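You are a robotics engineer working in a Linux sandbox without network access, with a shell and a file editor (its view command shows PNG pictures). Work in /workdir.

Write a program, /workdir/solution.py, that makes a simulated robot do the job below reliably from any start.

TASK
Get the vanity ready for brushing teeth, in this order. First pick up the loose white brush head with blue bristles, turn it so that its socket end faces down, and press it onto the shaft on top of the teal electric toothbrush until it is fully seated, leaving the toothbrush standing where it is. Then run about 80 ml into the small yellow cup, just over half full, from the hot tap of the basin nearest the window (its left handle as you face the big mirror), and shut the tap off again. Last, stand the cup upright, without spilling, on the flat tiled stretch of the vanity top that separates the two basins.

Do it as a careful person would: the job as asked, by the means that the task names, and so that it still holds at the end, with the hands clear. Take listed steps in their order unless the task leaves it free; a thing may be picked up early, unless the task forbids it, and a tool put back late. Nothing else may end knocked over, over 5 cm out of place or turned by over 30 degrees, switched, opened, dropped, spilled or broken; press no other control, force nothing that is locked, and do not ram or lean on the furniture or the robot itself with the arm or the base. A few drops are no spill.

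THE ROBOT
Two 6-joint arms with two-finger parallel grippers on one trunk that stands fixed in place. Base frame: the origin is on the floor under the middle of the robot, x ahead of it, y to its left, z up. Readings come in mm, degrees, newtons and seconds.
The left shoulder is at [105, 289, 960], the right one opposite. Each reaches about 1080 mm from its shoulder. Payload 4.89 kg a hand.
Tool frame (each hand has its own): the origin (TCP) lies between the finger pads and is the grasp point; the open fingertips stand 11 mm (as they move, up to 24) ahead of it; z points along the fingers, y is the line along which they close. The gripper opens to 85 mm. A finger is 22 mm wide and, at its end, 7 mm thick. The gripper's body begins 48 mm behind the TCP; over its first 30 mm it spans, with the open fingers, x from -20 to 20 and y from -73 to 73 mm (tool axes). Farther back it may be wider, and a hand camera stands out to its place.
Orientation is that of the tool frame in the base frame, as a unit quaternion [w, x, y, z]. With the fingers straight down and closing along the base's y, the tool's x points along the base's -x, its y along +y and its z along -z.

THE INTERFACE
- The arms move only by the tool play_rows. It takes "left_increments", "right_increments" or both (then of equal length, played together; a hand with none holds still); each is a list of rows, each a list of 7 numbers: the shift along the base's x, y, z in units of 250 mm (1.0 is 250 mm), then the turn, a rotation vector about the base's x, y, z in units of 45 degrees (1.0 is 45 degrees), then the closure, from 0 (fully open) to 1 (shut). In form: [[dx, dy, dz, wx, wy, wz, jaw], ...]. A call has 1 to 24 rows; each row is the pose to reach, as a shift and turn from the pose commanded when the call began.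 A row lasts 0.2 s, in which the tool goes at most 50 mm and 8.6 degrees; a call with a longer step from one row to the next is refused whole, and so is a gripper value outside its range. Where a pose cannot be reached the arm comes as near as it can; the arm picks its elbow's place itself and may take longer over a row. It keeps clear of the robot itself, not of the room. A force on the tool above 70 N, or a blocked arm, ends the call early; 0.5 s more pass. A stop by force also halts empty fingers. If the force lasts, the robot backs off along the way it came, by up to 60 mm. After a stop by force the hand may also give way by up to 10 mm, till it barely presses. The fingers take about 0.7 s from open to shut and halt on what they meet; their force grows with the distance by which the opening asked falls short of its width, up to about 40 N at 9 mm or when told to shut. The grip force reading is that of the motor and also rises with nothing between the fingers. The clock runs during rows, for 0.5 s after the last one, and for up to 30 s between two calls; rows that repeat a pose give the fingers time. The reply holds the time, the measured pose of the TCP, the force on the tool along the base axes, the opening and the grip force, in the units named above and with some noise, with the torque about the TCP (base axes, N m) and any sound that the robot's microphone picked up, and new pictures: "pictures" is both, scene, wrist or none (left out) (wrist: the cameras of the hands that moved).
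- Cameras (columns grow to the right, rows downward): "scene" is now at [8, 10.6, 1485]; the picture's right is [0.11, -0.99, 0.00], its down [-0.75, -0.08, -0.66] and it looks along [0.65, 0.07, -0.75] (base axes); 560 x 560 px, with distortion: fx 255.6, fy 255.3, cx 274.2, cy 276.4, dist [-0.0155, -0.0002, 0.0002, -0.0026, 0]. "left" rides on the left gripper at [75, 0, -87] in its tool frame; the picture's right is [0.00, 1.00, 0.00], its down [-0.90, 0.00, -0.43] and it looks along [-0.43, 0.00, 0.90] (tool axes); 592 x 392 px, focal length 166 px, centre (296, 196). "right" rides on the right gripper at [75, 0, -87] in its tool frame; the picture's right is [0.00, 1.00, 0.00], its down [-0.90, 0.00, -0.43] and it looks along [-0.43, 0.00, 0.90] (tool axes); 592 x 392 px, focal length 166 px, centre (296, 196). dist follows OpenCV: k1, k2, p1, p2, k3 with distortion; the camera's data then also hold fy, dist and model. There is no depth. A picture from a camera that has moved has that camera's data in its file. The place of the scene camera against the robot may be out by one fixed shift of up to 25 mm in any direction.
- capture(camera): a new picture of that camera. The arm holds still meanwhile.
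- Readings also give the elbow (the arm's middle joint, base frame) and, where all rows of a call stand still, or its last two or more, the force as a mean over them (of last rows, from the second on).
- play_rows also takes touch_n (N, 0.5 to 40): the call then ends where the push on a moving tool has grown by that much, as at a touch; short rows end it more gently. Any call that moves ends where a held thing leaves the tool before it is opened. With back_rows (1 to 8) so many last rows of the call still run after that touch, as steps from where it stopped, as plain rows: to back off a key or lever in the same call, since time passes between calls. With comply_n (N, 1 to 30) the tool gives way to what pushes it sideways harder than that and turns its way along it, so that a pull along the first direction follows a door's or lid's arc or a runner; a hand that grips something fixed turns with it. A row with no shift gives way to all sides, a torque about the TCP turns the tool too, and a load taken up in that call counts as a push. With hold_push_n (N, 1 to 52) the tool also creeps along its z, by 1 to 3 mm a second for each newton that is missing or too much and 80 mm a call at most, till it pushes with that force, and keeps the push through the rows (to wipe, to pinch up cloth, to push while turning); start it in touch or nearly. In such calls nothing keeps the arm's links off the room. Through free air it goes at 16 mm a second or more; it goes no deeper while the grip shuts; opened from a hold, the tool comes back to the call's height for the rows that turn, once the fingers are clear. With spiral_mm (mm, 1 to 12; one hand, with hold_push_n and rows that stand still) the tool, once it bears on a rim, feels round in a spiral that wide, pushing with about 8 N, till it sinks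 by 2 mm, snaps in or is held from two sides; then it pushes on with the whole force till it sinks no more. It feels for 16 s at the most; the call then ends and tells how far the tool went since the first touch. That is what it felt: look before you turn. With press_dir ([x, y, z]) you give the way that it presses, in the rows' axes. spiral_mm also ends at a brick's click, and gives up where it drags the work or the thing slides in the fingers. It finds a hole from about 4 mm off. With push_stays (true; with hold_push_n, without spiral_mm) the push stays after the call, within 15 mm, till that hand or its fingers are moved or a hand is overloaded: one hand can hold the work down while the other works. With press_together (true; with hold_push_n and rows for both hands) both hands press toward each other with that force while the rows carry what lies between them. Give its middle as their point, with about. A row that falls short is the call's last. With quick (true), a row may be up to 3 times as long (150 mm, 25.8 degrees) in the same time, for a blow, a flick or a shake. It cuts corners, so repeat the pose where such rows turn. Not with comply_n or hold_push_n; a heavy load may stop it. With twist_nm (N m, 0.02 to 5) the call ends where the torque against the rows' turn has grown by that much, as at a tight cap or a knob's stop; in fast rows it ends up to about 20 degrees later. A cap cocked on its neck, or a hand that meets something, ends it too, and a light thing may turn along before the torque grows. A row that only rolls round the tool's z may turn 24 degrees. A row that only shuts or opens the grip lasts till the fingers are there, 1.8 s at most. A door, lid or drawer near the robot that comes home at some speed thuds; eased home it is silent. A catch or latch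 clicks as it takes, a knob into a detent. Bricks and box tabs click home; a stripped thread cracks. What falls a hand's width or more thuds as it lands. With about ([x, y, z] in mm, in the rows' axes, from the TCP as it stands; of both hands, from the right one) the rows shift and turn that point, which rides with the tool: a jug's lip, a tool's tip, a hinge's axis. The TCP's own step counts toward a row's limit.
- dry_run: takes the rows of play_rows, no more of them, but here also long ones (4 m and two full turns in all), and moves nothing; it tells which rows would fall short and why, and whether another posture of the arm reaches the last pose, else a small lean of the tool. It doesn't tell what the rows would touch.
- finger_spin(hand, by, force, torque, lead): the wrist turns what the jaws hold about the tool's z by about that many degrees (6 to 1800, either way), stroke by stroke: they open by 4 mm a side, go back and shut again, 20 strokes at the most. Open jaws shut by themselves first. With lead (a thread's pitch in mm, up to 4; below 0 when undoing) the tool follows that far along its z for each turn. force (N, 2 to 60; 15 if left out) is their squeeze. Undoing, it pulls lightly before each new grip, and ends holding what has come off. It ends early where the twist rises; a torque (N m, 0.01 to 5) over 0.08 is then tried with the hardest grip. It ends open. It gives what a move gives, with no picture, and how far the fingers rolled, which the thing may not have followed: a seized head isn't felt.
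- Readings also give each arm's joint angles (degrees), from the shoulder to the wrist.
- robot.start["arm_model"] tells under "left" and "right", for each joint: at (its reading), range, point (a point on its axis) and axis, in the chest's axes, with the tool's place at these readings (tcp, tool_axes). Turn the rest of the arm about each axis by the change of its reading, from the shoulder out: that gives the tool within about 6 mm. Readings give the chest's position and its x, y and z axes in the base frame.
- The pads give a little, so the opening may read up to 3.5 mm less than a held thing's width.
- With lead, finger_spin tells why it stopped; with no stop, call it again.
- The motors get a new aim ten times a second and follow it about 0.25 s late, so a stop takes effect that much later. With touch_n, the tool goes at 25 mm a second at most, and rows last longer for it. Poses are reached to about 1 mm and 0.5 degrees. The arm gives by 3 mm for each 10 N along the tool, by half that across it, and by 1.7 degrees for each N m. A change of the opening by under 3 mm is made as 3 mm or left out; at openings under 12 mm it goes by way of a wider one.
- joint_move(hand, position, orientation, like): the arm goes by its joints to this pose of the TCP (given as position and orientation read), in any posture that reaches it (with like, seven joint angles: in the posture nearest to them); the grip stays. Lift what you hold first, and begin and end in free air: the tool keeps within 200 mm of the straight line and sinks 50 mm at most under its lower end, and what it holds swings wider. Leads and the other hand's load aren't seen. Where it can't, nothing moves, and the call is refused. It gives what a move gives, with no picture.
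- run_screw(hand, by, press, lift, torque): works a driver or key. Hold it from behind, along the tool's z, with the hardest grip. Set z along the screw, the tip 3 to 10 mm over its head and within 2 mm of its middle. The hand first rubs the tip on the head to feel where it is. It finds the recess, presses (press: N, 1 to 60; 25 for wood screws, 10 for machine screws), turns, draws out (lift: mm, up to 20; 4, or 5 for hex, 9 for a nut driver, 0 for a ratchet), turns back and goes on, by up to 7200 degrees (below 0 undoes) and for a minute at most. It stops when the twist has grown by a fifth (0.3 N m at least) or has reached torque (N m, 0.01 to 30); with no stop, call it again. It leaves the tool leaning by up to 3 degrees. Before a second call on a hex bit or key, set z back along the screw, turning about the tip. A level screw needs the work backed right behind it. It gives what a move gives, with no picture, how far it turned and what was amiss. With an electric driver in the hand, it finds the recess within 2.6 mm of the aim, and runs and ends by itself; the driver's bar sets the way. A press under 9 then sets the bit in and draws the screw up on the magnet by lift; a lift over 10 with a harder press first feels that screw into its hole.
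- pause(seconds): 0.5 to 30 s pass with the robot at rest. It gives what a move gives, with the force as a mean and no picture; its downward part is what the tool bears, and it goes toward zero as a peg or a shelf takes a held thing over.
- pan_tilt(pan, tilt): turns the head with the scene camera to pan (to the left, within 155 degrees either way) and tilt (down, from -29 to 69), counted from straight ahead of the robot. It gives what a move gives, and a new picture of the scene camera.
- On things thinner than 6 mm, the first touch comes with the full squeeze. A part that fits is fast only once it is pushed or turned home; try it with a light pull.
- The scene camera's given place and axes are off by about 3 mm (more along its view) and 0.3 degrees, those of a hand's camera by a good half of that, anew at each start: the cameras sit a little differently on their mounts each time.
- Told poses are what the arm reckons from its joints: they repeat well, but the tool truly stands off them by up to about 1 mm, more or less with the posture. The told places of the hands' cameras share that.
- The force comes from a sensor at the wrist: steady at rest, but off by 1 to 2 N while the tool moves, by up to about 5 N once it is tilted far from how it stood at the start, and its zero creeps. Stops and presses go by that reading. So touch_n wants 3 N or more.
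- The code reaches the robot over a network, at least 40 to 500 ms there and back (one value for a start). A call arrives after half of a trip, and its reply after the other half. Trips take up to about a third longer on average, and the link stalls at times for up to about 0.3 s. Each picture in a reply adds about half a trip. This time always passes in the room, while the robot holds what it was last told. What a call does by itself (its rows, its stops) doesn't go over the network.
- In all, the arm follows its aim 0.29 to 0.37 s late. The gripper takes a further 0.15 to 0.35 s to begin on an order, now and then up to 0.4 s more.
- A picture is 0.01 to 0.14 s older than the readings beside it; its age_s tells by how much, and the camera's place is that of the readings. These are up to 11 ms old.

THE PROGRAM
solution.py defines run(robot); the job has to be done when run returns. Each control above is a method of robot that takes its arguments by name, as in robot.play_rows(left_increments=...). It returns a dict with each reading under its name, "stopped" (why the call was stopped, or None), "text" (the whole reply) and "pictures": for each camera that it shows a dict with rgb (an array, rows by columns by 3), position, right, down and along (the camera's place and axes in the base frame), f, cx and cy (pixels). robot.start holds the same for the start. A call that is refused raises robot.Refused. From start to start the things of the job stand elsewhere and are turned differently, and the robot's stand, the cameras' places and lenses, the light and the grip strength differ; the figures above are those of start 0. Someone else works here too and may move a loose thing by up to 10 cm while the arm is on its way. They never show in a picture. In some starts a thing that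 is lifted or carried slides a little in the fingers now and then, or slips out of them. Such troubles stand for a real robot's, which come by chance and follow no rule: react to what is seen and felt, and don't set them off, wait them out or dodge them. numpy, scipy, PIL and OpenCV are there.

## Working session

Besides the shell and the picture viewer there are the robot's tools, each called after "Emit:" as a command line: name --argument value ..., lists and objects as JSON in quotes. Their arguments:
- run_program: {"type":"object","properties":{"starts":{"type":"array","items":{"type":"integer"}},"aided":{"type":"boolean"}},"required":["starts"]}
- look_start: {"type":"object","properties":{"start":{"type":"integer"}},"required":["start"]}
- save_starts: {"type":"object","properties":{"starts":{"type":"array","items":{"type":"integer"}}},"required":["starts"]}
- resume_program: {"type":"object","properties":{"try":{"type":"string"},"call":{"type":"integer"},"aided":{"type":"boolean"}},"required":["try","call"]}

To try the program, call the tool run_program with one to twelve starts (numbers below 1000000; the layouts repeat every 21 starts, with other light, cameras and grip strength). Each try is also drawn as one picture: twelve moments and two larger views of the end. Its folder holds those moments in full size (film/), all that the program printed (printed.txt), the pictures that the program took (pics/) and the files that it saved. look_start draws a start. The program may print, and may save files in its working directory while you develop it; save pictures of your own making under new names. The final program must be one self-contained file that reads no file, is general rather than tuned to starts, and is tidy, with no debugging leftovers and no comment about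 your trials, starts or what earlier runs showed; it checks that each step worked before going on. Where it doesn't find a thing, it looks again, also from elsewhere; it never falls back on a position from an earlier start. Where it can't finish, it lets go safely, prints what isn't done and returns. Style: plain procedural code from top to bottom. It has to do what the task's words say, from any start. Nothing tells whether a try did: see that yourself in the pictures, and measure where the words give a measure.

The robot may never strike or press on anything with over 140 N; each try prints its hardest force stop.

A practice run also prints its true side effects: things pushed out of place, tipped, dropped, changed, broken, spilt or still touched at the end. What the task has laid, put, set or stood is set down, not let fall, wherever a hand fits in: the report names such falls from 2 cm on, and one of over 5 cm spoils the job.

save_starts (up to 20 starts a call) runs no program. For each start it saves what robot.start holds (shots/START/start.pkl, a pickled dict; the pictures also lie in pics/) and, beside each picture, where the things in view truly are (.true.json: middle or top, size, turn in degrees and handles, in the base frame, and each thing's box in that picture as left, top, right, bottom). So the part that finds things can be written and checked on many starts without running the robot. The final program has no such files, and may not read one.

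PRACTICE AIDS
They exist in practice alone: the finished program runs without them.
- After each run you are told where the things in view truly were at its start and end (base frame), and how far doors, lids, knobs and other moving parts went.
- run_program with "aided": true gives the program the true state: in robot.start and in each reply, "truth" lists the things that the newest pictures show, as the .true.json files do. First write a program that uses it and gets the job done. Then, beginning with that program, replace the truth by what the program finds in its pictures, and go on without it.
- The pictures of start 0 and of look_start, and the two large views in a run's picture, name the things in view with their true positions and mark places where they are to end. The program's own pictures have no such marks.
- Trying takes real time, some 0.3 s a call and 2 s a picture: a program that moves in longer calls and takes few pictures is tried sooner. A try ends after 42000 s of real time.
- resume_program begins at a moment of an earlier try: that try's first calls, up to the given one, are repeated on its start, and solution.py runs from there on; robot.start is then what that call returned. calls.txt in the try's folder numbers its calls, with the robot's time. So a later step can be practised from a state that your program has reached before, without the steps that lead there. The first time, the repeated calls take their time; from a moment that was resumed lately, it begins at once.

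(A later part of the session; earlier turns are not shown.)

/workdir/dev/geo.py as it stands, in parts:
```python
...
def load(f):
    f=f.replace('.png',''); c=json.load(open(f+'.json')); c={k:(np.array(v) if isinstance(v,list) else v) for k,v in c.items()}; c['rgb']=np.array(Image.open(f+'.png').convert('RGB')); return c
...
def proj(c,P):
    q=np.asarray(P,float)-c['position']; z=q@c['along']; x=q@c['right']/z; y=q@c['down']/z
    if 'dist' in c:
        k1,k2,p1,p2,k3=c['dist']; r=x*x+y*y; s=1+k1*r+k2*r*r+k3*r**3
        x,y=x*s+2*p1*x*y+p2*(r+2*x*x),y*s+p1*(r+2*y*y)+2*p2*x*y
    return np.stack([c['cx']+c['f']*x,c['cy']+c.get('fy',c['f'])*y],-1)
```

Emit:
run_program --starts '[0,1,2,3,4,5,6,8,11,14,18,20]' --aided true

```text
start 0: the program ran to its end; ended at 13 s after 10 calls; force stops 0; side effects: none; picture: runs/014_start0/film.png
truly, at the start (base frame, mm): electric toothbrush middle [688.0, 89.0, 996.0], turned 119.0 degrees; rinse cup middle [775.0, 161.0, 948.0], turned 59.0 degrees; vanity top top [720.0, -60.0, 913.0], turned 0.0 degrees; grey cleaning cloth middle [529.0, 337.0, 926.0], its own corners [[425.0, 253.0, 867.0], [670.0, 289.0, 933.0], [667.0, 368.0, 895.0], [413.0, 414.0, 874.0]], 36% lying open; orange cleaning cloth middle [627.0, -101.0, 945.0], its own corners [[594.0, -234.0, 916.0], [742.0, -111.0, 916.0], [684.0, -11.0, 916.0], [494.0, -50.0, 916.0]], 57% lying open; dish soap bottle lid middle [694.0, -312.0, 1107.0], turned to -0.0 degrees (shut 0.0, open 150.0)
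truly, at the end (base frame, mm): electric toothbrush middle [688.0, 89.0, 996.0], turned 119.0 degrees; rinse cup middle [775.0, 161.0, 948.0], turned 59.0 degrees; vanity top top [720.0, -60.0, 913.0], turned 0.0 degrees; worn toothbrush head middle [615.0, 187.0, 920.0], turned 90.0 degrees; grey cleaning cloth middle [529.0, 337.0, 926.0], its own corners [[425.0, 253.0, 867.0], [670.0, 289.0, 933.0], [667.0, 368.0, 895.0], [413.0, 414.0, 874.0]], 36% lying open; dish soap bottle lid middle [694.0, -312.0, 1107.0], turned to -0.0 degrees (shut 0.0, open 150.0); orange cleaning cloth middle [627.0, -101.0, 945.0], its own corners [[594.0, -234.0, 916.0], [742.0, -111.0, 916.0], [684.0, -11.0, 916.0], [494.0, -50.0, 916.0]], 57% lying open; window side cold tap middle [888.0, 424.0, 959.0], turned to 0.0 degrees (shut 0.0, open 80.0); dish soap bottle middle [695.0, -312.0, 1008.0], turned -62.0 degrees
truly, parts that move: dish soap bottle lid turns from 0 (shut) to 150 (open) degrees: -0 at the start, -0 to -0 on the way, -0 at the end; window side cold tap turns from 0 (shut) to 80 (open) degrees: 0 at the start, 0 to 0 on the way, 0 at the end; window side hot tap turns from 0 (shut) to 80 (open) degrees: 0 at the start, 0 to 0 on the way, 0 at the end; window side drain stopper slides from 0 (shut) to 8 (open) mm: 0 at the start, 0 to 0 on the way, 0 at the end
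[0. 0. 0.]

start 1: the program ran to its end; ended at 16 s after 10 calls; force stops 0; side effects: none; picture: runs/014_start1/film.png
truly, at the start (base frame, mm): electric toothbrush middle [572.0, 113.0, 996.0], turned -102.0 degrees; rinse cup middle [837.0, 278.0, 948.0], turned 31.0 degrees; vanity top top [720.0, 40.0, 913.0], turned 0.0 degrees; orange cleaning cloth middle [627.0, -1.0, 945.0], its own corners [[594.0, -134.0, 916.0], [742.0, -11.0, 916.0], [684.0, 89.0, 916.0], [494.0, 50.0, 916.0]], 57% lying open; grey cleaning cloth middle [529.0, 437.0, 926.0], its own corners [[425.0, 353.0, 867.0], [670.0, 389.0, 933.0], [667.0, 468.0, 895.0], [413.0, 514.0, 874.0]], 36% lying open; worn toothbrush head middle [615.0, 287.0, 920.0], turned 90.0 degrees
truly, at the end (base frame, mm): electric toothbrush middle [572.0, 113.0, 996.0], turned -102.0 degrees; rinse cup middle [837.0, 278.0, 948.0], turned 31.0 degrees; vanity top top [720.0, 40.0, 913.0], turned 0.0 degrees; worn toothbrush head middle [615.0, 287.0, 920.0], turned 90.0 degrees; electric toothbrush start button middle [556.0, 116.0, 1013.0], slid to -0.0 (shut 0.0, open 2.0); grey cleaning cloth middle [529.0, 437.0, 926.0], its own corners [[425.0, 353.0, 867.0], [670.0, 389.0, 933.0], [667.0, 468.0, 895.0], [413.0, 514.0, 874.0]], 36% lying open; orange cleaning cloth middle [627.0, -1.0, 945.0], its own corners [[594.0, -134.0, 916.0], [742.0, -11.0, 916.0], [684.0, 89.0, 916.0], [494.0, 50.0, 916.0]], 57% lying open; window side cold tap middle [888.0, 524.0, 959.0], turned to 0.0 degrees (shut 0.0, open 80.0)
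truly, parts that move: window side cold tap turns from 0 (shut) to 80 (open) degrees: 0 at the start, 0 to 0 on the way, 0 at the end; window side hot tap turns from 0 (shut) to 80 (open) degrees: 0 at the start, 0 to 0 on the way, 0 at the end; window side drain stopper slides from 0 (shut) to 8 (open) mm: 0 at the start, 0 to 0 on the way, 0 at the end; electric toothbrush start button slides from 0 (shut) to 2 (open) mm: -0 at the start, -0 to -0 on the way, -0 at the end
[  0. 100.   0.]

start 2: the program ran to its end; ended at 11 s after 10 calls; force stops 0; side effects: none; picture: runs/014_start2/film.png
truly, at the start (base frame, mm): electric toothbrush middle [855.0, 16.0, 996.0], turned 142.0 degrees; rinse cup middle [815.0, 278.0, 948.0], turned -57.0 degrees; vanity top top [720.0, -10.0, 913.0], turned 0.0 degrees; grey cleaning cloth middle [529.0, 387.0, 926.0], its own corners [[425.0, 303.0, 867.0], [670.0, 339.0, 933.0], [667.0, 418.0, 895.0], [413.0, 464.0, 874.0]], 36% lying open; worn toothbrush head middle [615.0, 237.0, 920.0], turned 90.0 degrees; measuring tub lid middle [524.0, -888.0, 1118.0], turned -60.0 degrees
truly, at the end (base frame, mm): electric toothbrush middle [855.0, 16.0, 996.0], turned 142.0 degrees; rinse cup middle [815.0, 278.0, 948.0], turned -57.0 degrees; vanity top top [720.0, -10.0, 913.0], turned 0.0 degrees; worn toothbrush head middle [615.0, 237.0, 920.0], turned 90.0 degrees; grey cleaning cloth middle [529.0, 387.0, 926.0], its own corners [[425.0, 303.0, 867.0], [670.0, 339.0, 933.0], [667.0, 418.0, 895.0], [413.0, 464.0, 874.0]], 36% lying open; orange cleaning cloth middle [627.0, -51.0, 945.0], its own corners [[594.0, -184.0, 916.0], [742.0, -61.0, 916.0], [684.0, 39.0, 916.0], [494.0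, 0.0, 916.0]], 57% lying open; window side cold tap middle [888.0, 474.0, 959.0], turned to 0.0 degrees (shut 0.0, open 80.0)
truly, parts that move: window side cold tap turns from 0 (shut) to 80 (open) degrees: 0 at the start, 0 to 0 on the way, 0 at the end; window side hot tap turns from 0 (shut) to 80 (open) degrees: 0 at the start, 0 to 0 on the way, 0 at the end; window side drain stopper slides from 0 (shut) to 8 (open) mm: 0 at the start, 0 to 0 on the way, 0 at the end
[ 0. 50.  0.]

start 3: the program ran to its end; ended at 14 s after 10 calls; force stops 0; side effects: none; picture: runs/014_start3/film.png
truly, at the start (base frame, mm): electric toothbrush middle [487.0, 211.0, 996.0], turned 137.0 degrees; rinse cup middle [715.0, 83.0, 948.0], turned -10.0 degrees; vanity top top [720.0, -60.0, 913.0], turned 0.0 degrees; orange cleaning cloth middle [627.0, -101.0, 945.0], its own corners [[594.0, -234.0, 916.0], [742.0, -111.0, 916.0], [684.0, -11.0, 916.0], [494.0, -50.0, 916.0]], 57% lying open; grey cleaning cloth middle [529.0, 337.0, 926.0], its own corners [[425.0, 253.0, 867.0], [670.0, 289.0, 933.0], [667.0, 368.0, 895.0], [413.0, 414.0, 874.0]], 36% lying open; worn toothbrush head middle [615.0, 187.0, 920.0], turned 90.0 degrees
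truly, at the end (base frame, mm): electric toothbrush middle [487.0, 211.0, 996.0], turned 137.0 degrees; rinse cup middle [715.0, 83.0, 948.0], turned -10.0 degrees; vanity top top [720.0, -60.0, 913.0], turned 0.0 degrees; electric toothbrush start button middle [498.0, 223.0, 1013.0], slid to -0.0 (shut 0.0, open 2.0); worn toothbrush head middle [615.0, 187.0, 920.0], turned 90.0 degrees; grey cleaning cloth middle [529.0, 337.0, 926.0], its own corners [[425.0, 253.0, 867.0], [670.0, 289.0, 933.0], [667.0, 368.0, 895.0], [413.0, 414.0, 874.0]], 36% lying open; orange cleaning cloth middle [627.0, -101.0, 945.0], its own corners [[594.0, -234.0, 916.0], [742.0, -111.0, 916.0], [684.0, -11.0, 916.0], [494.0, -50.0, 916.0]], 57% lying open; window side cold tap middle [888.0, 424.0, 959.0], turned to 0.0 degrees (shut 0.0, open 80.0); dish soap bottle lid middle [733.0, -312.0, 1107.0], turned to -0.0 degrees (shut 0.0, open 150.0)
truly, parts that move: dish soap bottle lid turns from 0 (shut) to 150 (open) degrees: -0 at the start, -0 to -0 on the way, -0 at the end; window side cold tap turns from 0 (shut) to 80 (open) degrees: 0 at the start, 0 to 0 on the way, 0 at the end; window side hot tap turns from 0 (shut) to 80 (open) degrees: 0 at the start, 0 to 0 on the way, 0 at the end; electric toothbrush start button slides from 0 (shut) to 2 (open) mm: -0 at the start, -0 to -0 on the way, -0 at the end; window side drain stopper slides from 0 (shut) to 8 (open) mm: 0 at the start, 0 to 0 on the way, 0 at the end
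[0. 0. 0.]

start 4: the program ran to its end; ended at 13 s after 10 calls; force stops 0; side effects: none; picture: runs/014_start4/film.png
truly, at the start (base frame, mm): electric toothbrush middle [700.0, 89.0, 996.0], turned 64.0 degrees; rinse cup middle [716.0, 189.0, 948.0], turned -4.0 degrees; vanity top top [720.0, -10.0, 913.0], turned 0.0 degrees; grey cleaning cloth middle [529.0, 387.0, 926.0], its own corners [[425.0, 303.0, 867.0], [670.0, 339.0, 933.0], [667.0, 418.0, 895.0], [413.0, 464.0, 874.0]], 36% lying open; dish soap bottle lid middle [702.0, -262.0, 1107.0], turned to -0.0 degrees (shut 0.0, open 150.0); dish soap bottle middle [703.0, -262.0, 1008.0], turned -62.0 degrees; measuring tub lid middle [524.0, -888.0, 1118.0], turned -60.0 degrees; worn toothbrush head middle [615.0, 237.0, 920.0], turned 90.0 degrees
truly, at the end (base frame, mm): electric toothbrush middle [700.0, 89.0, 996.0], turned 64.0 degrees; rinse cup middle [716.0, 189.0, 948.0], turned -4.0 degrees; vanity top top [720.0, -10.0, 913.0], turned 0.0 degrees; worn toothbrush head middle [615.0, 237.0, 920.0], turned 90.0 degrees; grey cleaning cloth middle [529.0, 387.0, 926.0], its own corners [[425.0, 303.0, 867.0], [670.0, 339.0, 933.0], [667.0, 418.0, 895.0], [413.0, 464.0, 874.0]], 36% lying open; orange cleaning cloth middle [627.0, -51.0, 945.0], its own corners [[594.0, -184.0, 916.0], [742.0, -61.0, 916.0], [684.0, 39.0, 916.0], [494.0, 0.0, 916.0]], 57% lying open; dish soap bottle lid middle [702.0, -262.0, 1107.0], turned to -0.0 degrees (shut 0.0, open 150.0); window side cold tap middle [888.0, 474.0, 959.0], turned to 0.0 degrees (shut 0.0, open 80.0); dish soap bottle middle [703.0, -262.0, 1008.0], turned -62.0 degrees
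truly, parts that move: dish soap bottle lid turns from 0 (shut) to 150 (open) degrees: -0 at the start, -0 to -0 on the way, -0 at the end; window side cold tap turns from 0 (shut) to 80 (open) degrees: 0 at the start, 0 to 0 on the way, 0 at the end; window side hot tap turns from 0 (shut) to 80 (open) degrees: 0 at the start, 0 to 0 on the way, 0 at the end; window side drain stopper slides from 0 (shut) to 8 (open) mm: 0 at the start, 0 to 0 on the way, 0 at the end
[ 0. 50.  0.]

start 5: the program ran to its end; ended at 15 s after 10 calls; force stops 0; side effects: none; picture: runs/014_start5/film.png
truly, at the start (base frame, mm): electric toothbrush middle [705.0, 148.0, 996.0], turned -37.0 degrees; rinse cup middle [795.0, 55.0, 948.0], turned 163.0 degrees; vanity top top [720.0, -60.0, 913.0], turned 0.0 degrees; grey cleaning cloth middle [529.0, 337.0, 926.0], its own corners [[425.0, 253.0, 867.0], [670.0, 289.0, 933.0], [667.0, 368.0, 895.0], [413.0, 414.0, 874.0]], 36% lying open; orange cleaning cloth middle [627.0, -101.0, 945.0], its own corners [[594.0, -234.0, 916.0], [742.0, -111.0, 916.0], [684.0, -11.0, 916.0], [494.0, -50.0, 916.0]], 57% lying open; window side safety outlet test button middle [700.0, 891.0, 1129.0], slid to -0.0 (shut 0.0, open 2.0); window side safety outlet reset button middle [700.0, 891.0, 1113.0], slid to -0.0 (shut 0.0, open 2.0); window side drain stopper middle [685.0, 515.0, 801.0], slid to 0.0 (shut 0.0, open 8.0); window side cold tap middle [888.0, 424.0, 959.0], turned to 0.0 degrees (shut 0.0, open 80.0)
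truly, at the end (base frame, mm): electric toothbrush middle [705.0, 148.0, 996.0], turned -37.0 degrees; rinse cup middle [795.0, 55.0, 948.0], turned 163.0 degrees; vanity top top [720.0, -60.0, 913.0], turned 0.0 degrees; worn toothbrush head middle [615.0, 187.0, 920.0], turned 90.0 degrees; grey cleaning cloth middle [529.0, 337.0, 926.0], its own corners [[425.0, 253.0, 867.0], [670.0, 289.0, 933.0], [667.0, 368.0, 895.0], [413.0, 414.0, 874.0]], 36% lying open; orange cleaning cloth middle [627.0, -101.0, 945.0], its own corners [[594.0, -234.0, 916.0], [742.0, -111.0, 916.0], [684.0, -11.0, 916.0], [494.0, -50.0, 916.0]], 57% lying open; window side cold tap middle [888.0, 424.0, 959.0], turned to 0.0 degrees (shut 0.0, open 80.0)
truly, parts that move: window side safety outlet test button slides from 0 (shut) to 2 (open) mm: -0 at the start, -0 to -0 on the way, -0 at the end; window side safety outlet reset button slides from 0 (shut) to 2 (open) mm: -0 at the start, -0 to -0 on the way, -0 at the end; window side drain stopper slides from 0 (shut) to 8 (open) mm: 0 at the start, 0 to 0 on the way, 0 at the end; window side cold tap turns from 0 (shut) to 80 (open) degrees: 0 at the start, 0 to 0 on the way, 0 at the end; window side hot tap turns from 0 (shut) to 80 (open) degrees: 0 at the start, 0 to 0 on the way, 0 at the end; dish soap bottle lid turns from 0 (shut) to 150 (open) degrees: -0 at the start, -0 to -0 on the way, -0 at the end
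[0. 0. 0.]

start 6: the program ran to its end; ended at 14 s after 10 calls; force stops 0; side effects: none; picture: runs/014_start6/film.png
truly, at the start (base frame, mm): electric toothbrush middle [539.0, 87.0, 996.0], turned 76.0 degrees; rinse cup middle [867.0, 164.0, 948.0], turned 39.0 degrees; vanity top top [720.0, -10.0, 913.0], turned 0.0 degrees; orange cleaning cloth middle [627.0, -51.0, 945.0], its own corners [[594.0, -184.0, 916.0], [742.0, -61.0, 916.0], [684.0, 39.0, 916.0], [494.0, 0.0, 916.0]], 57% lying open; grey cleaning cloth middle [529.0, 387.0, 926.0], its own corners [[425.0, 303.0, 867.0], [670.0, 339.0, 933.0], [667.0, 418.0, 895.0], [413.0, 464.0, 874.0]], 36% lying open; worn toothbrush head middle [615.0, 237.0, 920.0], turned 90.0 degrees
truly, at the end (base frame, mm): electric toothbrush middle [539.0, 87.0, 996.0], turned 76.0 degrees; rinse cup middle [867.0, 164.0, 948.0], turned 39.0 degrees; vanity top top [720.0, -10.0, 913.0], turned 0.0 degrees; electric toothbrush start button middle [554.0, 83.0, 1013.0], slid to -0.0 (shut 0.0, open 2.0); worn toothbrush head middle [615.0, 237.0, 920.0], turned 90.0 degrees; grey cleaning cloth middle [529.0, 387.0, 926.0], its own corners [[425.0, 303.0, 867.0], [670.0, 339.0, 933.0], [667.0, 418.0, 895.0], [413.0, 464.0, 874.0]], 36% lying open; orange cleaning cloth middle [627.0, -51.0, 945.0], its own corners [[594.0, -184.0, 916.0], [742.0, -61.0, 916.0], [684.0, 39.0, 916.0], [494.0, 0.0, 916.0]], 57% lying open; window side cold tap middle [888.0, 474.0, 959.0], turned to 0.0 degrees (shut 0.0, open 80.0); dish soap bottle lid middle [730.0, -262.0, 1107.0], turned to -0.0 degrees (shut 0.0, open 150.0)
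truly, parts that move: dish soap bottle lid turns from 0 (shut) to 150 (open) degrees: -0 at the start, -0 to -0 on the way, -0 at the end; window side cold tap turns from 0 (shut) to 80 (open) degrees: 0 at the start, 0 to 0 on the way, 0 at the end; window side hot tap turns from 0 (shut) to 80 (open) degrees: 0 at the start, 0 to 0 on the way, 0 at the end; window side drain stopper slides from 0 (shut) to 8 (open) mm: 0 at the start, 0 to 0 on the way, 0 at the end; electric toothbrush start button slides from 0 (shut) to 2 (open) mm: -0 at the start, -0 to -0 on the way, -0 at the end
[ 0. 50.  0.]

start 8: the program ran to its end; ended at 13 s after 10 calls; force stops 0; side effects: none; picture: runs/014_start8/film.png
truly, at the start (base frame, mm): electric toothbrush middle [488.0, 171.0, 996.0], turned -114.0 degrees; rinse cup middle [833.0, 136.0, 948.0], turned 84.0 degrees; vanity top top [720.0, -60.0, 913.0], turned 0.0 degrees; grey cleaning cloth middle [529.0, 337.0, 926.0], its own corners [[425.0, 253.0, 867.0], [670.0, 289.0, 933.0], [667.0, 368.0, 895.0], [413.0, 414.0, 874.0]], 36% lying open; orange cleaning cloth middle [627.0, -101.0, 945.0], its own corners [[594.0, -234.0, 916.0], [742.0, -111.0, 916.0], [684.0, -11.0, 916.0], [494.0, -50.0, 916.0]], 57% lying open; worn toothbrush head middle [615.0, 187.0, 920.0], turned 90.0 degrees
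truly, at the end (base frame, mm): electric toothbrush middle [488.0, 171.0, 996.0], turned -114.0 degrees; rinse cup middle [833.0, 136.0, 948.0], turned 84.0 degrees; vanity top top [720.0, -60.0, 913.0], turned 0.0 degrees; worn toothbrush head middle [615.0, 187.0, 920.0], turned 90.0 degrees; grey cleaning cloth middle [529.0, 337.0, 926.0], its own corners [[425.0, 253.0, 867.0], [670.0, 289.0, 933.0], [667.0, 368.0, 895.0], [413.0, 414.0, 874.0]], 36% lying open; orange cleaning cloth middle [627.0, -101.0, 945.0], its own corners [[594.0, -234.0, 916.0], [742.0, -111.0, 916.0], [684.0, -11.0, 916.0], [494.0, -50.0, 916.0]], 57% lying open; window side cold tap middle [888.0, 424.0, 959.0], turned to 0.0 degrees (shut 0.0, open 80.0); dish soap bottle lid middle [777.0, -344.0, 1107.0], turned to -0.0 degrees (shut 0.0, open 150.0)
truly, parts that move: dish soap bottle lid turns from 0 (shut) to 150 (open) degrees: -0 at the start, -0 to -0 on the way, -0 at the end; window side cold tap turns from 0 (shut) to 80 (open) degrees: 0 at the start, 0 to 0 on the way, 0 at the end; window side hot tap turns from 0 (shut) to 80 (open) degrees: 0 at the start, 0 to 0 on the way, 0 at the end; electric toothbrush start button slides from 0 (shut) to 2 (open) mm: -0 at the start, -0 to -0 on the way, -0 at the end; window side drain stopper slides from 0 (shut) to 8 (open) mm: 0 at the start, 0 to 0 on the way, 0 at the end
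[0. 0. 0.]

start 11: the program ran to its end; ended at 16 s after 10 calls; force stops 0; side effects: none; picture: runs/014_start11/film.png
truly, at the start (base frame, mm): electric toothbrush middle [511.0, 123.0, 996.0], turned -160.0 degrees; rinse cup middle [793.0, 149.0, 948.0], turned -76.0 degrees; vanity top top [670.0, -60.0, 913.0], turned 0.0 degrees; electric toothbrush start button middle [506.0, 138.0, 1013.0], slid to -0.0 (shut 0.0, open 2.0); grey cleaning cloth middle [479.0, 337.0, 926.0], its own corners [[375.0, 253.0, 867.0], [620.0, 289.0, 933.0], [617.0, 368.0, 895.0], [363.0, 414.0, 874.0]], 36% lying open; orange cleaning cloth middle [577.0, -101.0, 945.0], its own corners [[544.0, -234.0, 916.0], [692.0, -111.0, 916.0], [634.0, -11.0, 916.0], [444.0, -50.0, 916.0]], 57% lying open; worn toothbrush head middle [565.0, 187.0, 920.0], turned 90.0 degrees
truly, at the end (base frame, mm): electric toothbrush middle [511.0, 123.0, 996.0], turned -160.0 degrees; rinse cup middle [793.0, 149.0, 948.0], turned -76.0 degrees; vanity top top [670.0, -60.0, 913.0], turned 0.0 degrees; worn toothbrush head middle [565.0, 187.0, 920.0], turned 90.0 degrees; grey cleaning cloth middle [479.0, 337.0, 926.0], its own corners [[375.0, 253.0, 867.0], [620.0, 289.0, 933.0], [617.0, 368.0, 895.0], [363.0, 414.0, 874.0]], 36% lying open; orange cleaning cloth middle [577.0, -101.0, 945.0], its own corners [[544.0, -234.0, 916.0], [692.0, -111.0, 916.0], [634.0, -11.0, 916.0], [444.0, -50.0, 916.0]], 57% lying open; window side cold tap middle [838.0, 424.0, 959.0], turned to 0.0 degrees (shut 0.0, open 80.0); dish soap bottle lid middle [762.0, -312.0, 1107.0], turned to -0.0 degrees (shut 0.0, open 150.0)
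truly, parts that move: electric toothbrush start button slides from 0 (shut) to 2 (open) mm: -0 at the start, -0 to -0 on the way, -0 at the end; dish soap bottle lid turns from 0 (shut) to 150 (open) degrees: -0 at the start, -0 to -0 on the way, -0 at the end; window side cold tap turns from 0 (shut) to 80 (open) degrees: 0 at the start, 0 to 0 on the way, 0 at the end; window side hot tap turns from 0 (shut) to 80 (open) degrees: 0 at the start, 0 to 0 on the way, 0 at the end; window side drain stopper slides from 0 (shut) to 8 (open) mm: 0 at the start, 0 to 0 on the way, 0 at the end
[-50.   0.   0.]

start 14: the program ran to its end; ended at 15 s after 10 calls; force stops 0; side effects: none; picture: runs/014_start14/film.png
truly, at the start (base frame, mm): electric toothbrush middle [700.0, 195.0, 996.0], turned -11.0 degrees; rinse cup middle [757.0, 83.0, 948.0], turned -162.0 degrees; vanity top top [670.0, -60.0, 913.0], turned 0.0 degrees; grey cleaning cloth middle [479.0, 337.0, 926.0], its own corners [[375.0, 253.0, 867.0], [620.0, 289.0, 933.0], [617.0, 368.0, 895.0], [363.0, 414.0, 874.0]], 36% lying open; orange cleaning cloth middle [577.0, -101.0, 945.0], its own corners [[544.0, -234.0, 916.0], [692.0, -111.0, 916.0], [634.0, -11.0, 916.0], [444.0, -50.0, 916.0]], 57% lying open; worn toothbrush head middle [565.0, 187.0, 920.0], turned 90.0 degrees
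truly, at the end (base frame, mm): electric toothbrush middle [700.0, 195.0, 996.0], turned -11.0 degrees; rinse cup middle [757.0, 83.0, 948.0], turned -162.0 degrees; vanity top top [670.0, -60.0, 913.0], turned 0.0 degrees; worn toothbrush head middle [565.0, 187.0, 920.0], turned 90.0 degrees; grey cleaning cloth middle [479.0, 337.0, 926.0], its own corners [[375.0, 253.0, 867.0], [620.0, 289.0, 933.0], [617.0, 368.0, 895.0], [363.0, 414.0, 874.0]], 36% lying open; orange cleaning cloth middle [577.0, -101.0, 945.0], its own corners [[544.0, -234.0, 916.0], [692.0, -111.0, 916.0], [634.0, -11.0, 916.0], [444.0, -50.0, 916.0]], 57% lying open; window side cold tap middle [838.0, 424.0, 959.0], turned to 0.0 degrees (shut 0.0, open 80.0)
truly, parts that move: window side cold tap turns from 0 (shut) to 80 (open) degrees: 0 at the start, 0 to 0 on the way, 0 at the end; window side hot tap turns from 0 (shut) to 80 (open) degrees: 0 at the start, 0 to 0 on the way, 0 at the end; window side drain stopper slides from 0 (shut) to 8 (open) mm: 0 at the start, 0 to 0 on the way, 0 at the end
[-50.   0.   0.]

start 18: the program ran to its end; ended at 14 s after 10 calls; force stops 0; side effects: none; picture: runs/014_start18/film.png
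truly, at the start (base frame, mm): electric toothbrush middle [531.0, 106.0, 996.0], turned -128.0 degrees; rinse cup middle [721.0, 174.0, 948.0], turned 146.0 degrees; vanity top top [720.0, -60.0, 913.0], turned 0.0 degrees; orange cleaning cloth middle [627.0, -101.0, 945.0], its own corners [[594.0, -234.0, 916.0], [742.0, -111.0, 916.0], [684.0, -11.0, 916.0], [494.0, -50.0, 916.0]], 57% lying open; grey cleaning cloth middle [529.0, 337.0, 926.0], its own corners [[425.0, 253.0, 867.0], [670.0, 289.0, 933.0], [667.0, 368.0, 895.0], [413.0, 414.0, 874.0]], 36% lying open; worn toothbrush head middle [615.0, 187.0, 920.0], turned 90.0 degrees
truly, at the end (base frame, mm): electric toothbrush middle [531.0, 106.0, 996.0], turned -128.0 degrees; rinse cup middle [721.0, 174.0, 948.0], turned 146.0 degrees; vanity top top [720.0, -60.0, 913.0], turned 0.0 degrees; electric toothbrush start button middle [519.0, 116.0, 1013.0], slid to -0.0 (shut 0.0, open 2.0); worn toothbrush head middle [615.0, 187.0, 920.0], turned 90.0 degrees; grey cleaning cloth middle [529.0, 337.0, 926.0], its own corners [[425.0, 253.0, 867.0], [670.0, 289.0, 933.0], [667.0, 368.0, 895.0], [413.0, 414.0, 874.0]], 36% lying open; orange cleaning cloth middle [627.0, -101.0, 945.0], its own corners [[594.0, -234.0, 916.0], [742.0, -111.0, 916.0], [684.0, -11.0, 916.0], [494.0, -50.0, 916.0]], 57% lying open; window side cold tap middle [888.0, 424.0, 959.0], turned to 0.0 degrees (shut 0.0, open 80.0)
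truly, parts that move: window side cold tap turns from 0 (shut) to 80 (open) degrees: 0 at the start, 0 to 0 on the way, 0 at the end; window side hot tap turns from 0 (shut) to 80 (open) degrees: 0 at the start, 0 to 0 on the way, 0 at the end; electric toothbrush start button slides from 0 (shut) to 2 (open) mm: -0 at the start, -0 to -0 on the way, -0 at the end; window side drain stopper slides from 0 (shut) to 8 (open) mm: 0 at the start, 0 to 0 on the way, 0 at the end; dish soap bottle lid turns from 0 (shut) to 150 (open) degrees: -0 at the start, -0 to -0 on the way, -0 at the end
[0. 0. 0.]

start 20: the program ran to its end; ended at 12 s after 10 calls; force stops 0; side effects: none; picture: runs/014_start20/film.png
truly, at the start (base frame, mm): electric toothbrush middle [446.0, 132.0, 996.0], turned 58.0 degrees; rinse cup middle [799.0, 42.0, 948.0], turned 172.0 degrees; vanity top top [670.0, -60.0, 913.0], turned 0.0 degrees; grey cleaning cloth middle [479.0, 337.0, 926.0], its own corners [[375.0, 253.0, 867.0], [620.0, 289.0, 933.0], [617.0, 368.0, 895.0], [363.0, 414.0, 874.0]], 36% lying open; orange cleaning cloth middle [577.0, -101.0, 945.0], its own corners [[544.0, -234.0, 916.0], [692.0, -111.0, 916.0], [634.0, -11.0, 916.0], [444.0, -50.0, 916.0]], 57% lying open; worn toothbrush head middle [565.0, 187.0, 920.0], turned 90.0 degrees; dish soap bottle lid middle [644.0, -312.0, 1107.0], turned to -0.0 degrees (shut 0.0, open 150.0)
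truly, at the end (base frame, mm): electric toothbrush middle [446.0, 132.0, 996.0], turned 58.0 degrees; rinse cup middle [799.0, 42.0, 948.0], turned 172.0 degrees; vanity top top [670.0, -60.0, 913.0], turned 0.0 degrees; electric toothbrush start button middle [460.0, 124.0, 1013.0], slid to -0.0 (shut 0.0, open 2.0); worn toothbrush head middle [565.0, 187.0, 920.0], turned 90.0 degrees; grey cleaning cloth middle [479.0, 337.0, 926.0], its own corners [[375.0, 253.0, 867.0], [620.0, 289.0, 933.0], [617.0, 368.0, 895.0], [363.0, 414.0, 874.0]], 36% lying open; dish soap bottle lid middle [644.0, -312.0, 1107.0], turned to -0.0 degrees (shut 0.0, open 150.0); orange cleaning cloth middle [577.0, -101.0, 945.0], its own corners [[544.0, -234.0, 916.0], [692.0, -111.0, 916.0], [634.0, -11.0, 916.0], [444.0, -50.0, 916.0]], 57% lying open; dish soap bottle middle [645.0, -312.0, 1008.0], turned -62.0 degrees; window side cold tap middle [838.0, 424.0, 959.0], turned to 0.0 degrees (shut 0.0, open 80.0)
truly, parts that move: dish soap bottle lid turns from 0 (shut) to 150 (open) degrees: -0 at the start, -0 to -0 on the way, -0 at the end; window side cold tap turns from 0 (shut) to 80 (open) degrees: 0 at the start, 0 to 0 on the way, 0 at the end; window side hot tap turns from 0 (shut) to 80 (open) degrees: 0 at the start, 0 to 0 on the way, 0 at the end; electric toothbrush start button slides from 0 (shut) to 2 (open) mm: -0 at the start, -0 to -0 on the way, -0 at the end; window side drain stopper slides from 0 (shut) to 8 (open) mm: 0 at the start, 0 to 0 on the way, 0 at the end
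[-50.   0.   0.]
```

```bash
cd /workdir; cat > dev/data.py <<'E'
import pickle,glob,numpy as np,re
def runs(n='014'):
    out={}
    for d in sorted(glob.glob(f'/workdir/runs/{n}_start*'),key=lambda s:int(s.split('start')[-1])):
        L=pickle.load(open(d+'/log.pkl','rb')); T={}
        for _,_,_,_,t in L:
            for x in t or []: T[x['name']]=x
        g=T['grey cleaning cloth']['centre']
        P={}
        for nm,c,p,r,t in L:
            P[nm]={k:(np.array(v,float) if isinstance(v,list) else v) for k,v in p.items()}
        out[int(d.split('start')[-1])]=dict(pics=P,T=T,d=np.array([round((g[0]-529)/50)*50,round((g[1]-337)/50)*50,0.]))
    return out
E
python - <<'E'
import sys; sys.path.insert(0,'dev')
from data import *; from geo import *
import cv2
D=runs()
def ortho(p,z,xs,ys,d):
    X,Y=np.meshgrid(xs,ys,indexing='ij'); P=np.stack([X,Y,np.full_like(X,z)],-1)+d
    uv=proj(p,P).astype(np.float32); return cv2.remap(p['rgb'],uv[...,0],uv[...,1],cv2.INTER_CUBIC)
print(D[0]['pics']['A'].keys())
def grid(im,xs,ys,st):
    im=im.copy()
    for x in range(int(np.ceil(xs.min()/st))*st,int(xs.max()),st):
        i=int(np.argmin(abs(xs-x))); im[i,::4]=(255,0,0); cv2.putText(im,str(x),(2,i-2),0,.4,(255,255,0))
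    for y in range(int(np.ceil(ys.min()/st))*st,int(ys.max()),st):
        i=int(np.argmin(abs(ys-y))); im[::4,i]=(255,0,0); cv2.putText(im,str(y),(i+2,12),0,.4,(255,255,0))
    return im
xs=np.arange(1040,400,-.8);ys=np.arange(940,180,-.8)
a=np.median([ortho(v['pics']['A'],915,xs,ys,v['d']) for v in D.values()],0)
a=grid(np.clip(a*1.4,0,255).astype('uint8'),xs,ys,50)
xs=np.arange(980,730,-.4);ys=np.arange(730,350,-.4)
b=np.median([ortho(v['pics']['B'],970,xs,ys,v['d']) for v in D.values()],0)
b=grid(np.clip(b*1.4,0,255).astype('uint8'),xs,ys,20)
Image.fromarray(np.vstack([a,b])).save('/tmp/a.png')
E
```

```text
dict_keys(['position', 'right', 'down', 'along', 'f', 'cx', 'cy', 'age_s', 'rgb'])
```

View /tmp/a.png

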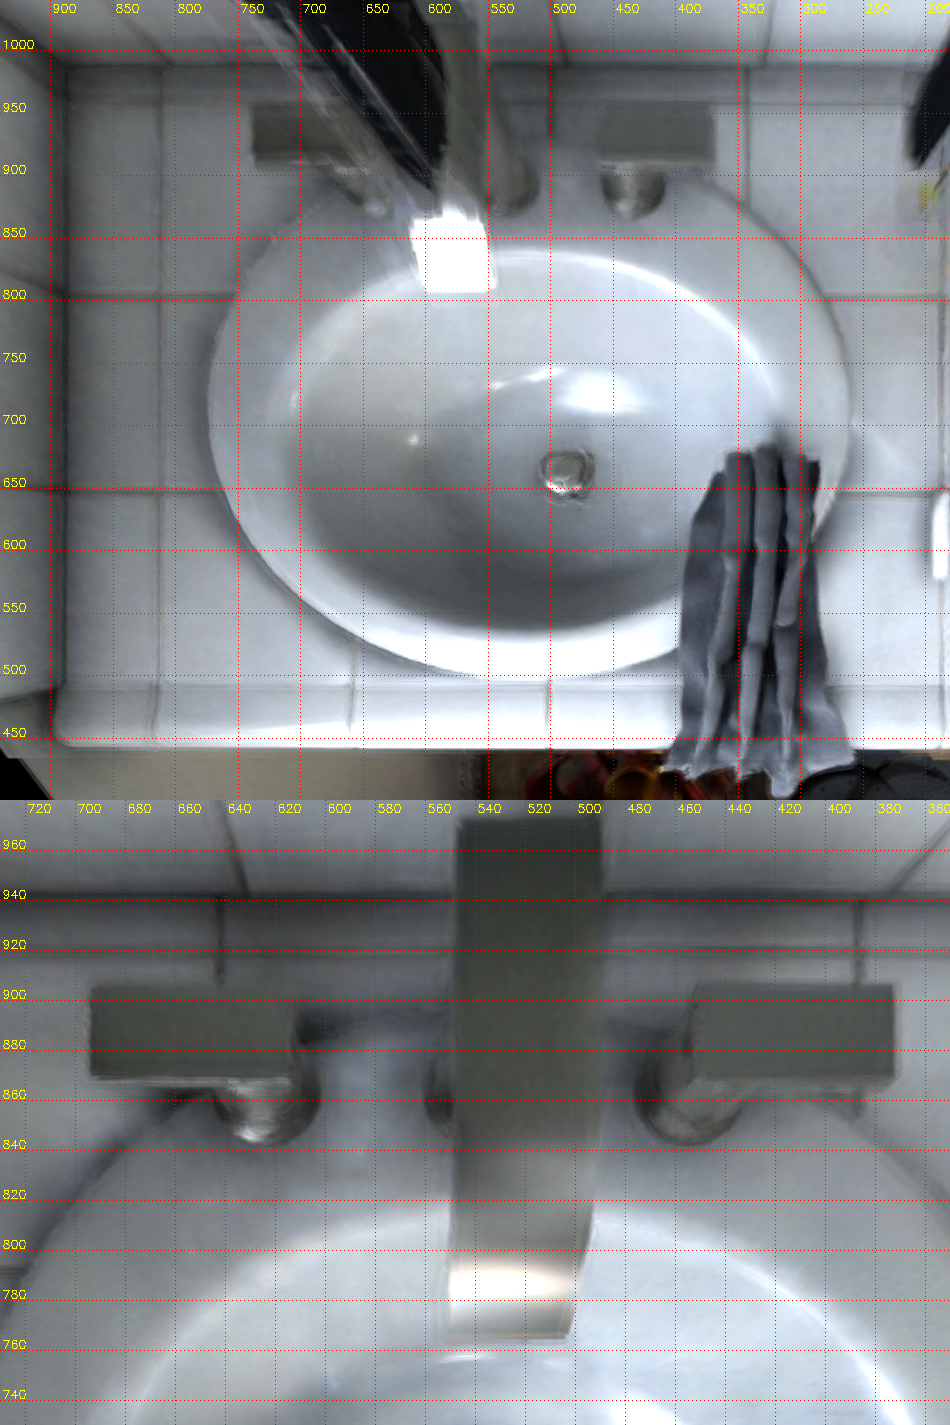

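```bash
cd /workdir; python - <<'E'
import sys; sys.path.insert(0,'dev')
from data import *; from geo import *
import cv2
D=runs()
def ortho(p,z,xs,ys,d):
    X,Y=np.meshgrid(xs,ys,indexing='ij'); P=np.stack([X,Y,np.full_like(X,z)],-1)+d
    uv=proj(p,P).astype(np.float32); return cv2.remap(p['rgb'],uv[...,0],uv[...,1],cv2.INTER_CUBIC)
xs=np.arange(675,555,-.4);ys=np.arange(215,159,-.4)
rows=[np.hstack([ortho(v['pics'][k],920,xs,ys,v['d']) for v in D.values()]) for k in 'CD']
L=pickle.load(open('runs/008_start0/log.pkl','rb'))
ex=[]
for i in (0,1,2,3,5):
    im=L[i][2]['rgb'][170:320,236:356]; ex.append(cv2.resize(np.clip(255*(im/255.)**.7,0,255).astype('uint8'),(336,420),interpolation=cv2.INTER_CUBIC))
Image.fromarray(np.vstack(rows+[np.hstack(ex)])).save('/tmp/a.png')
E
```

```text
(no output)
```

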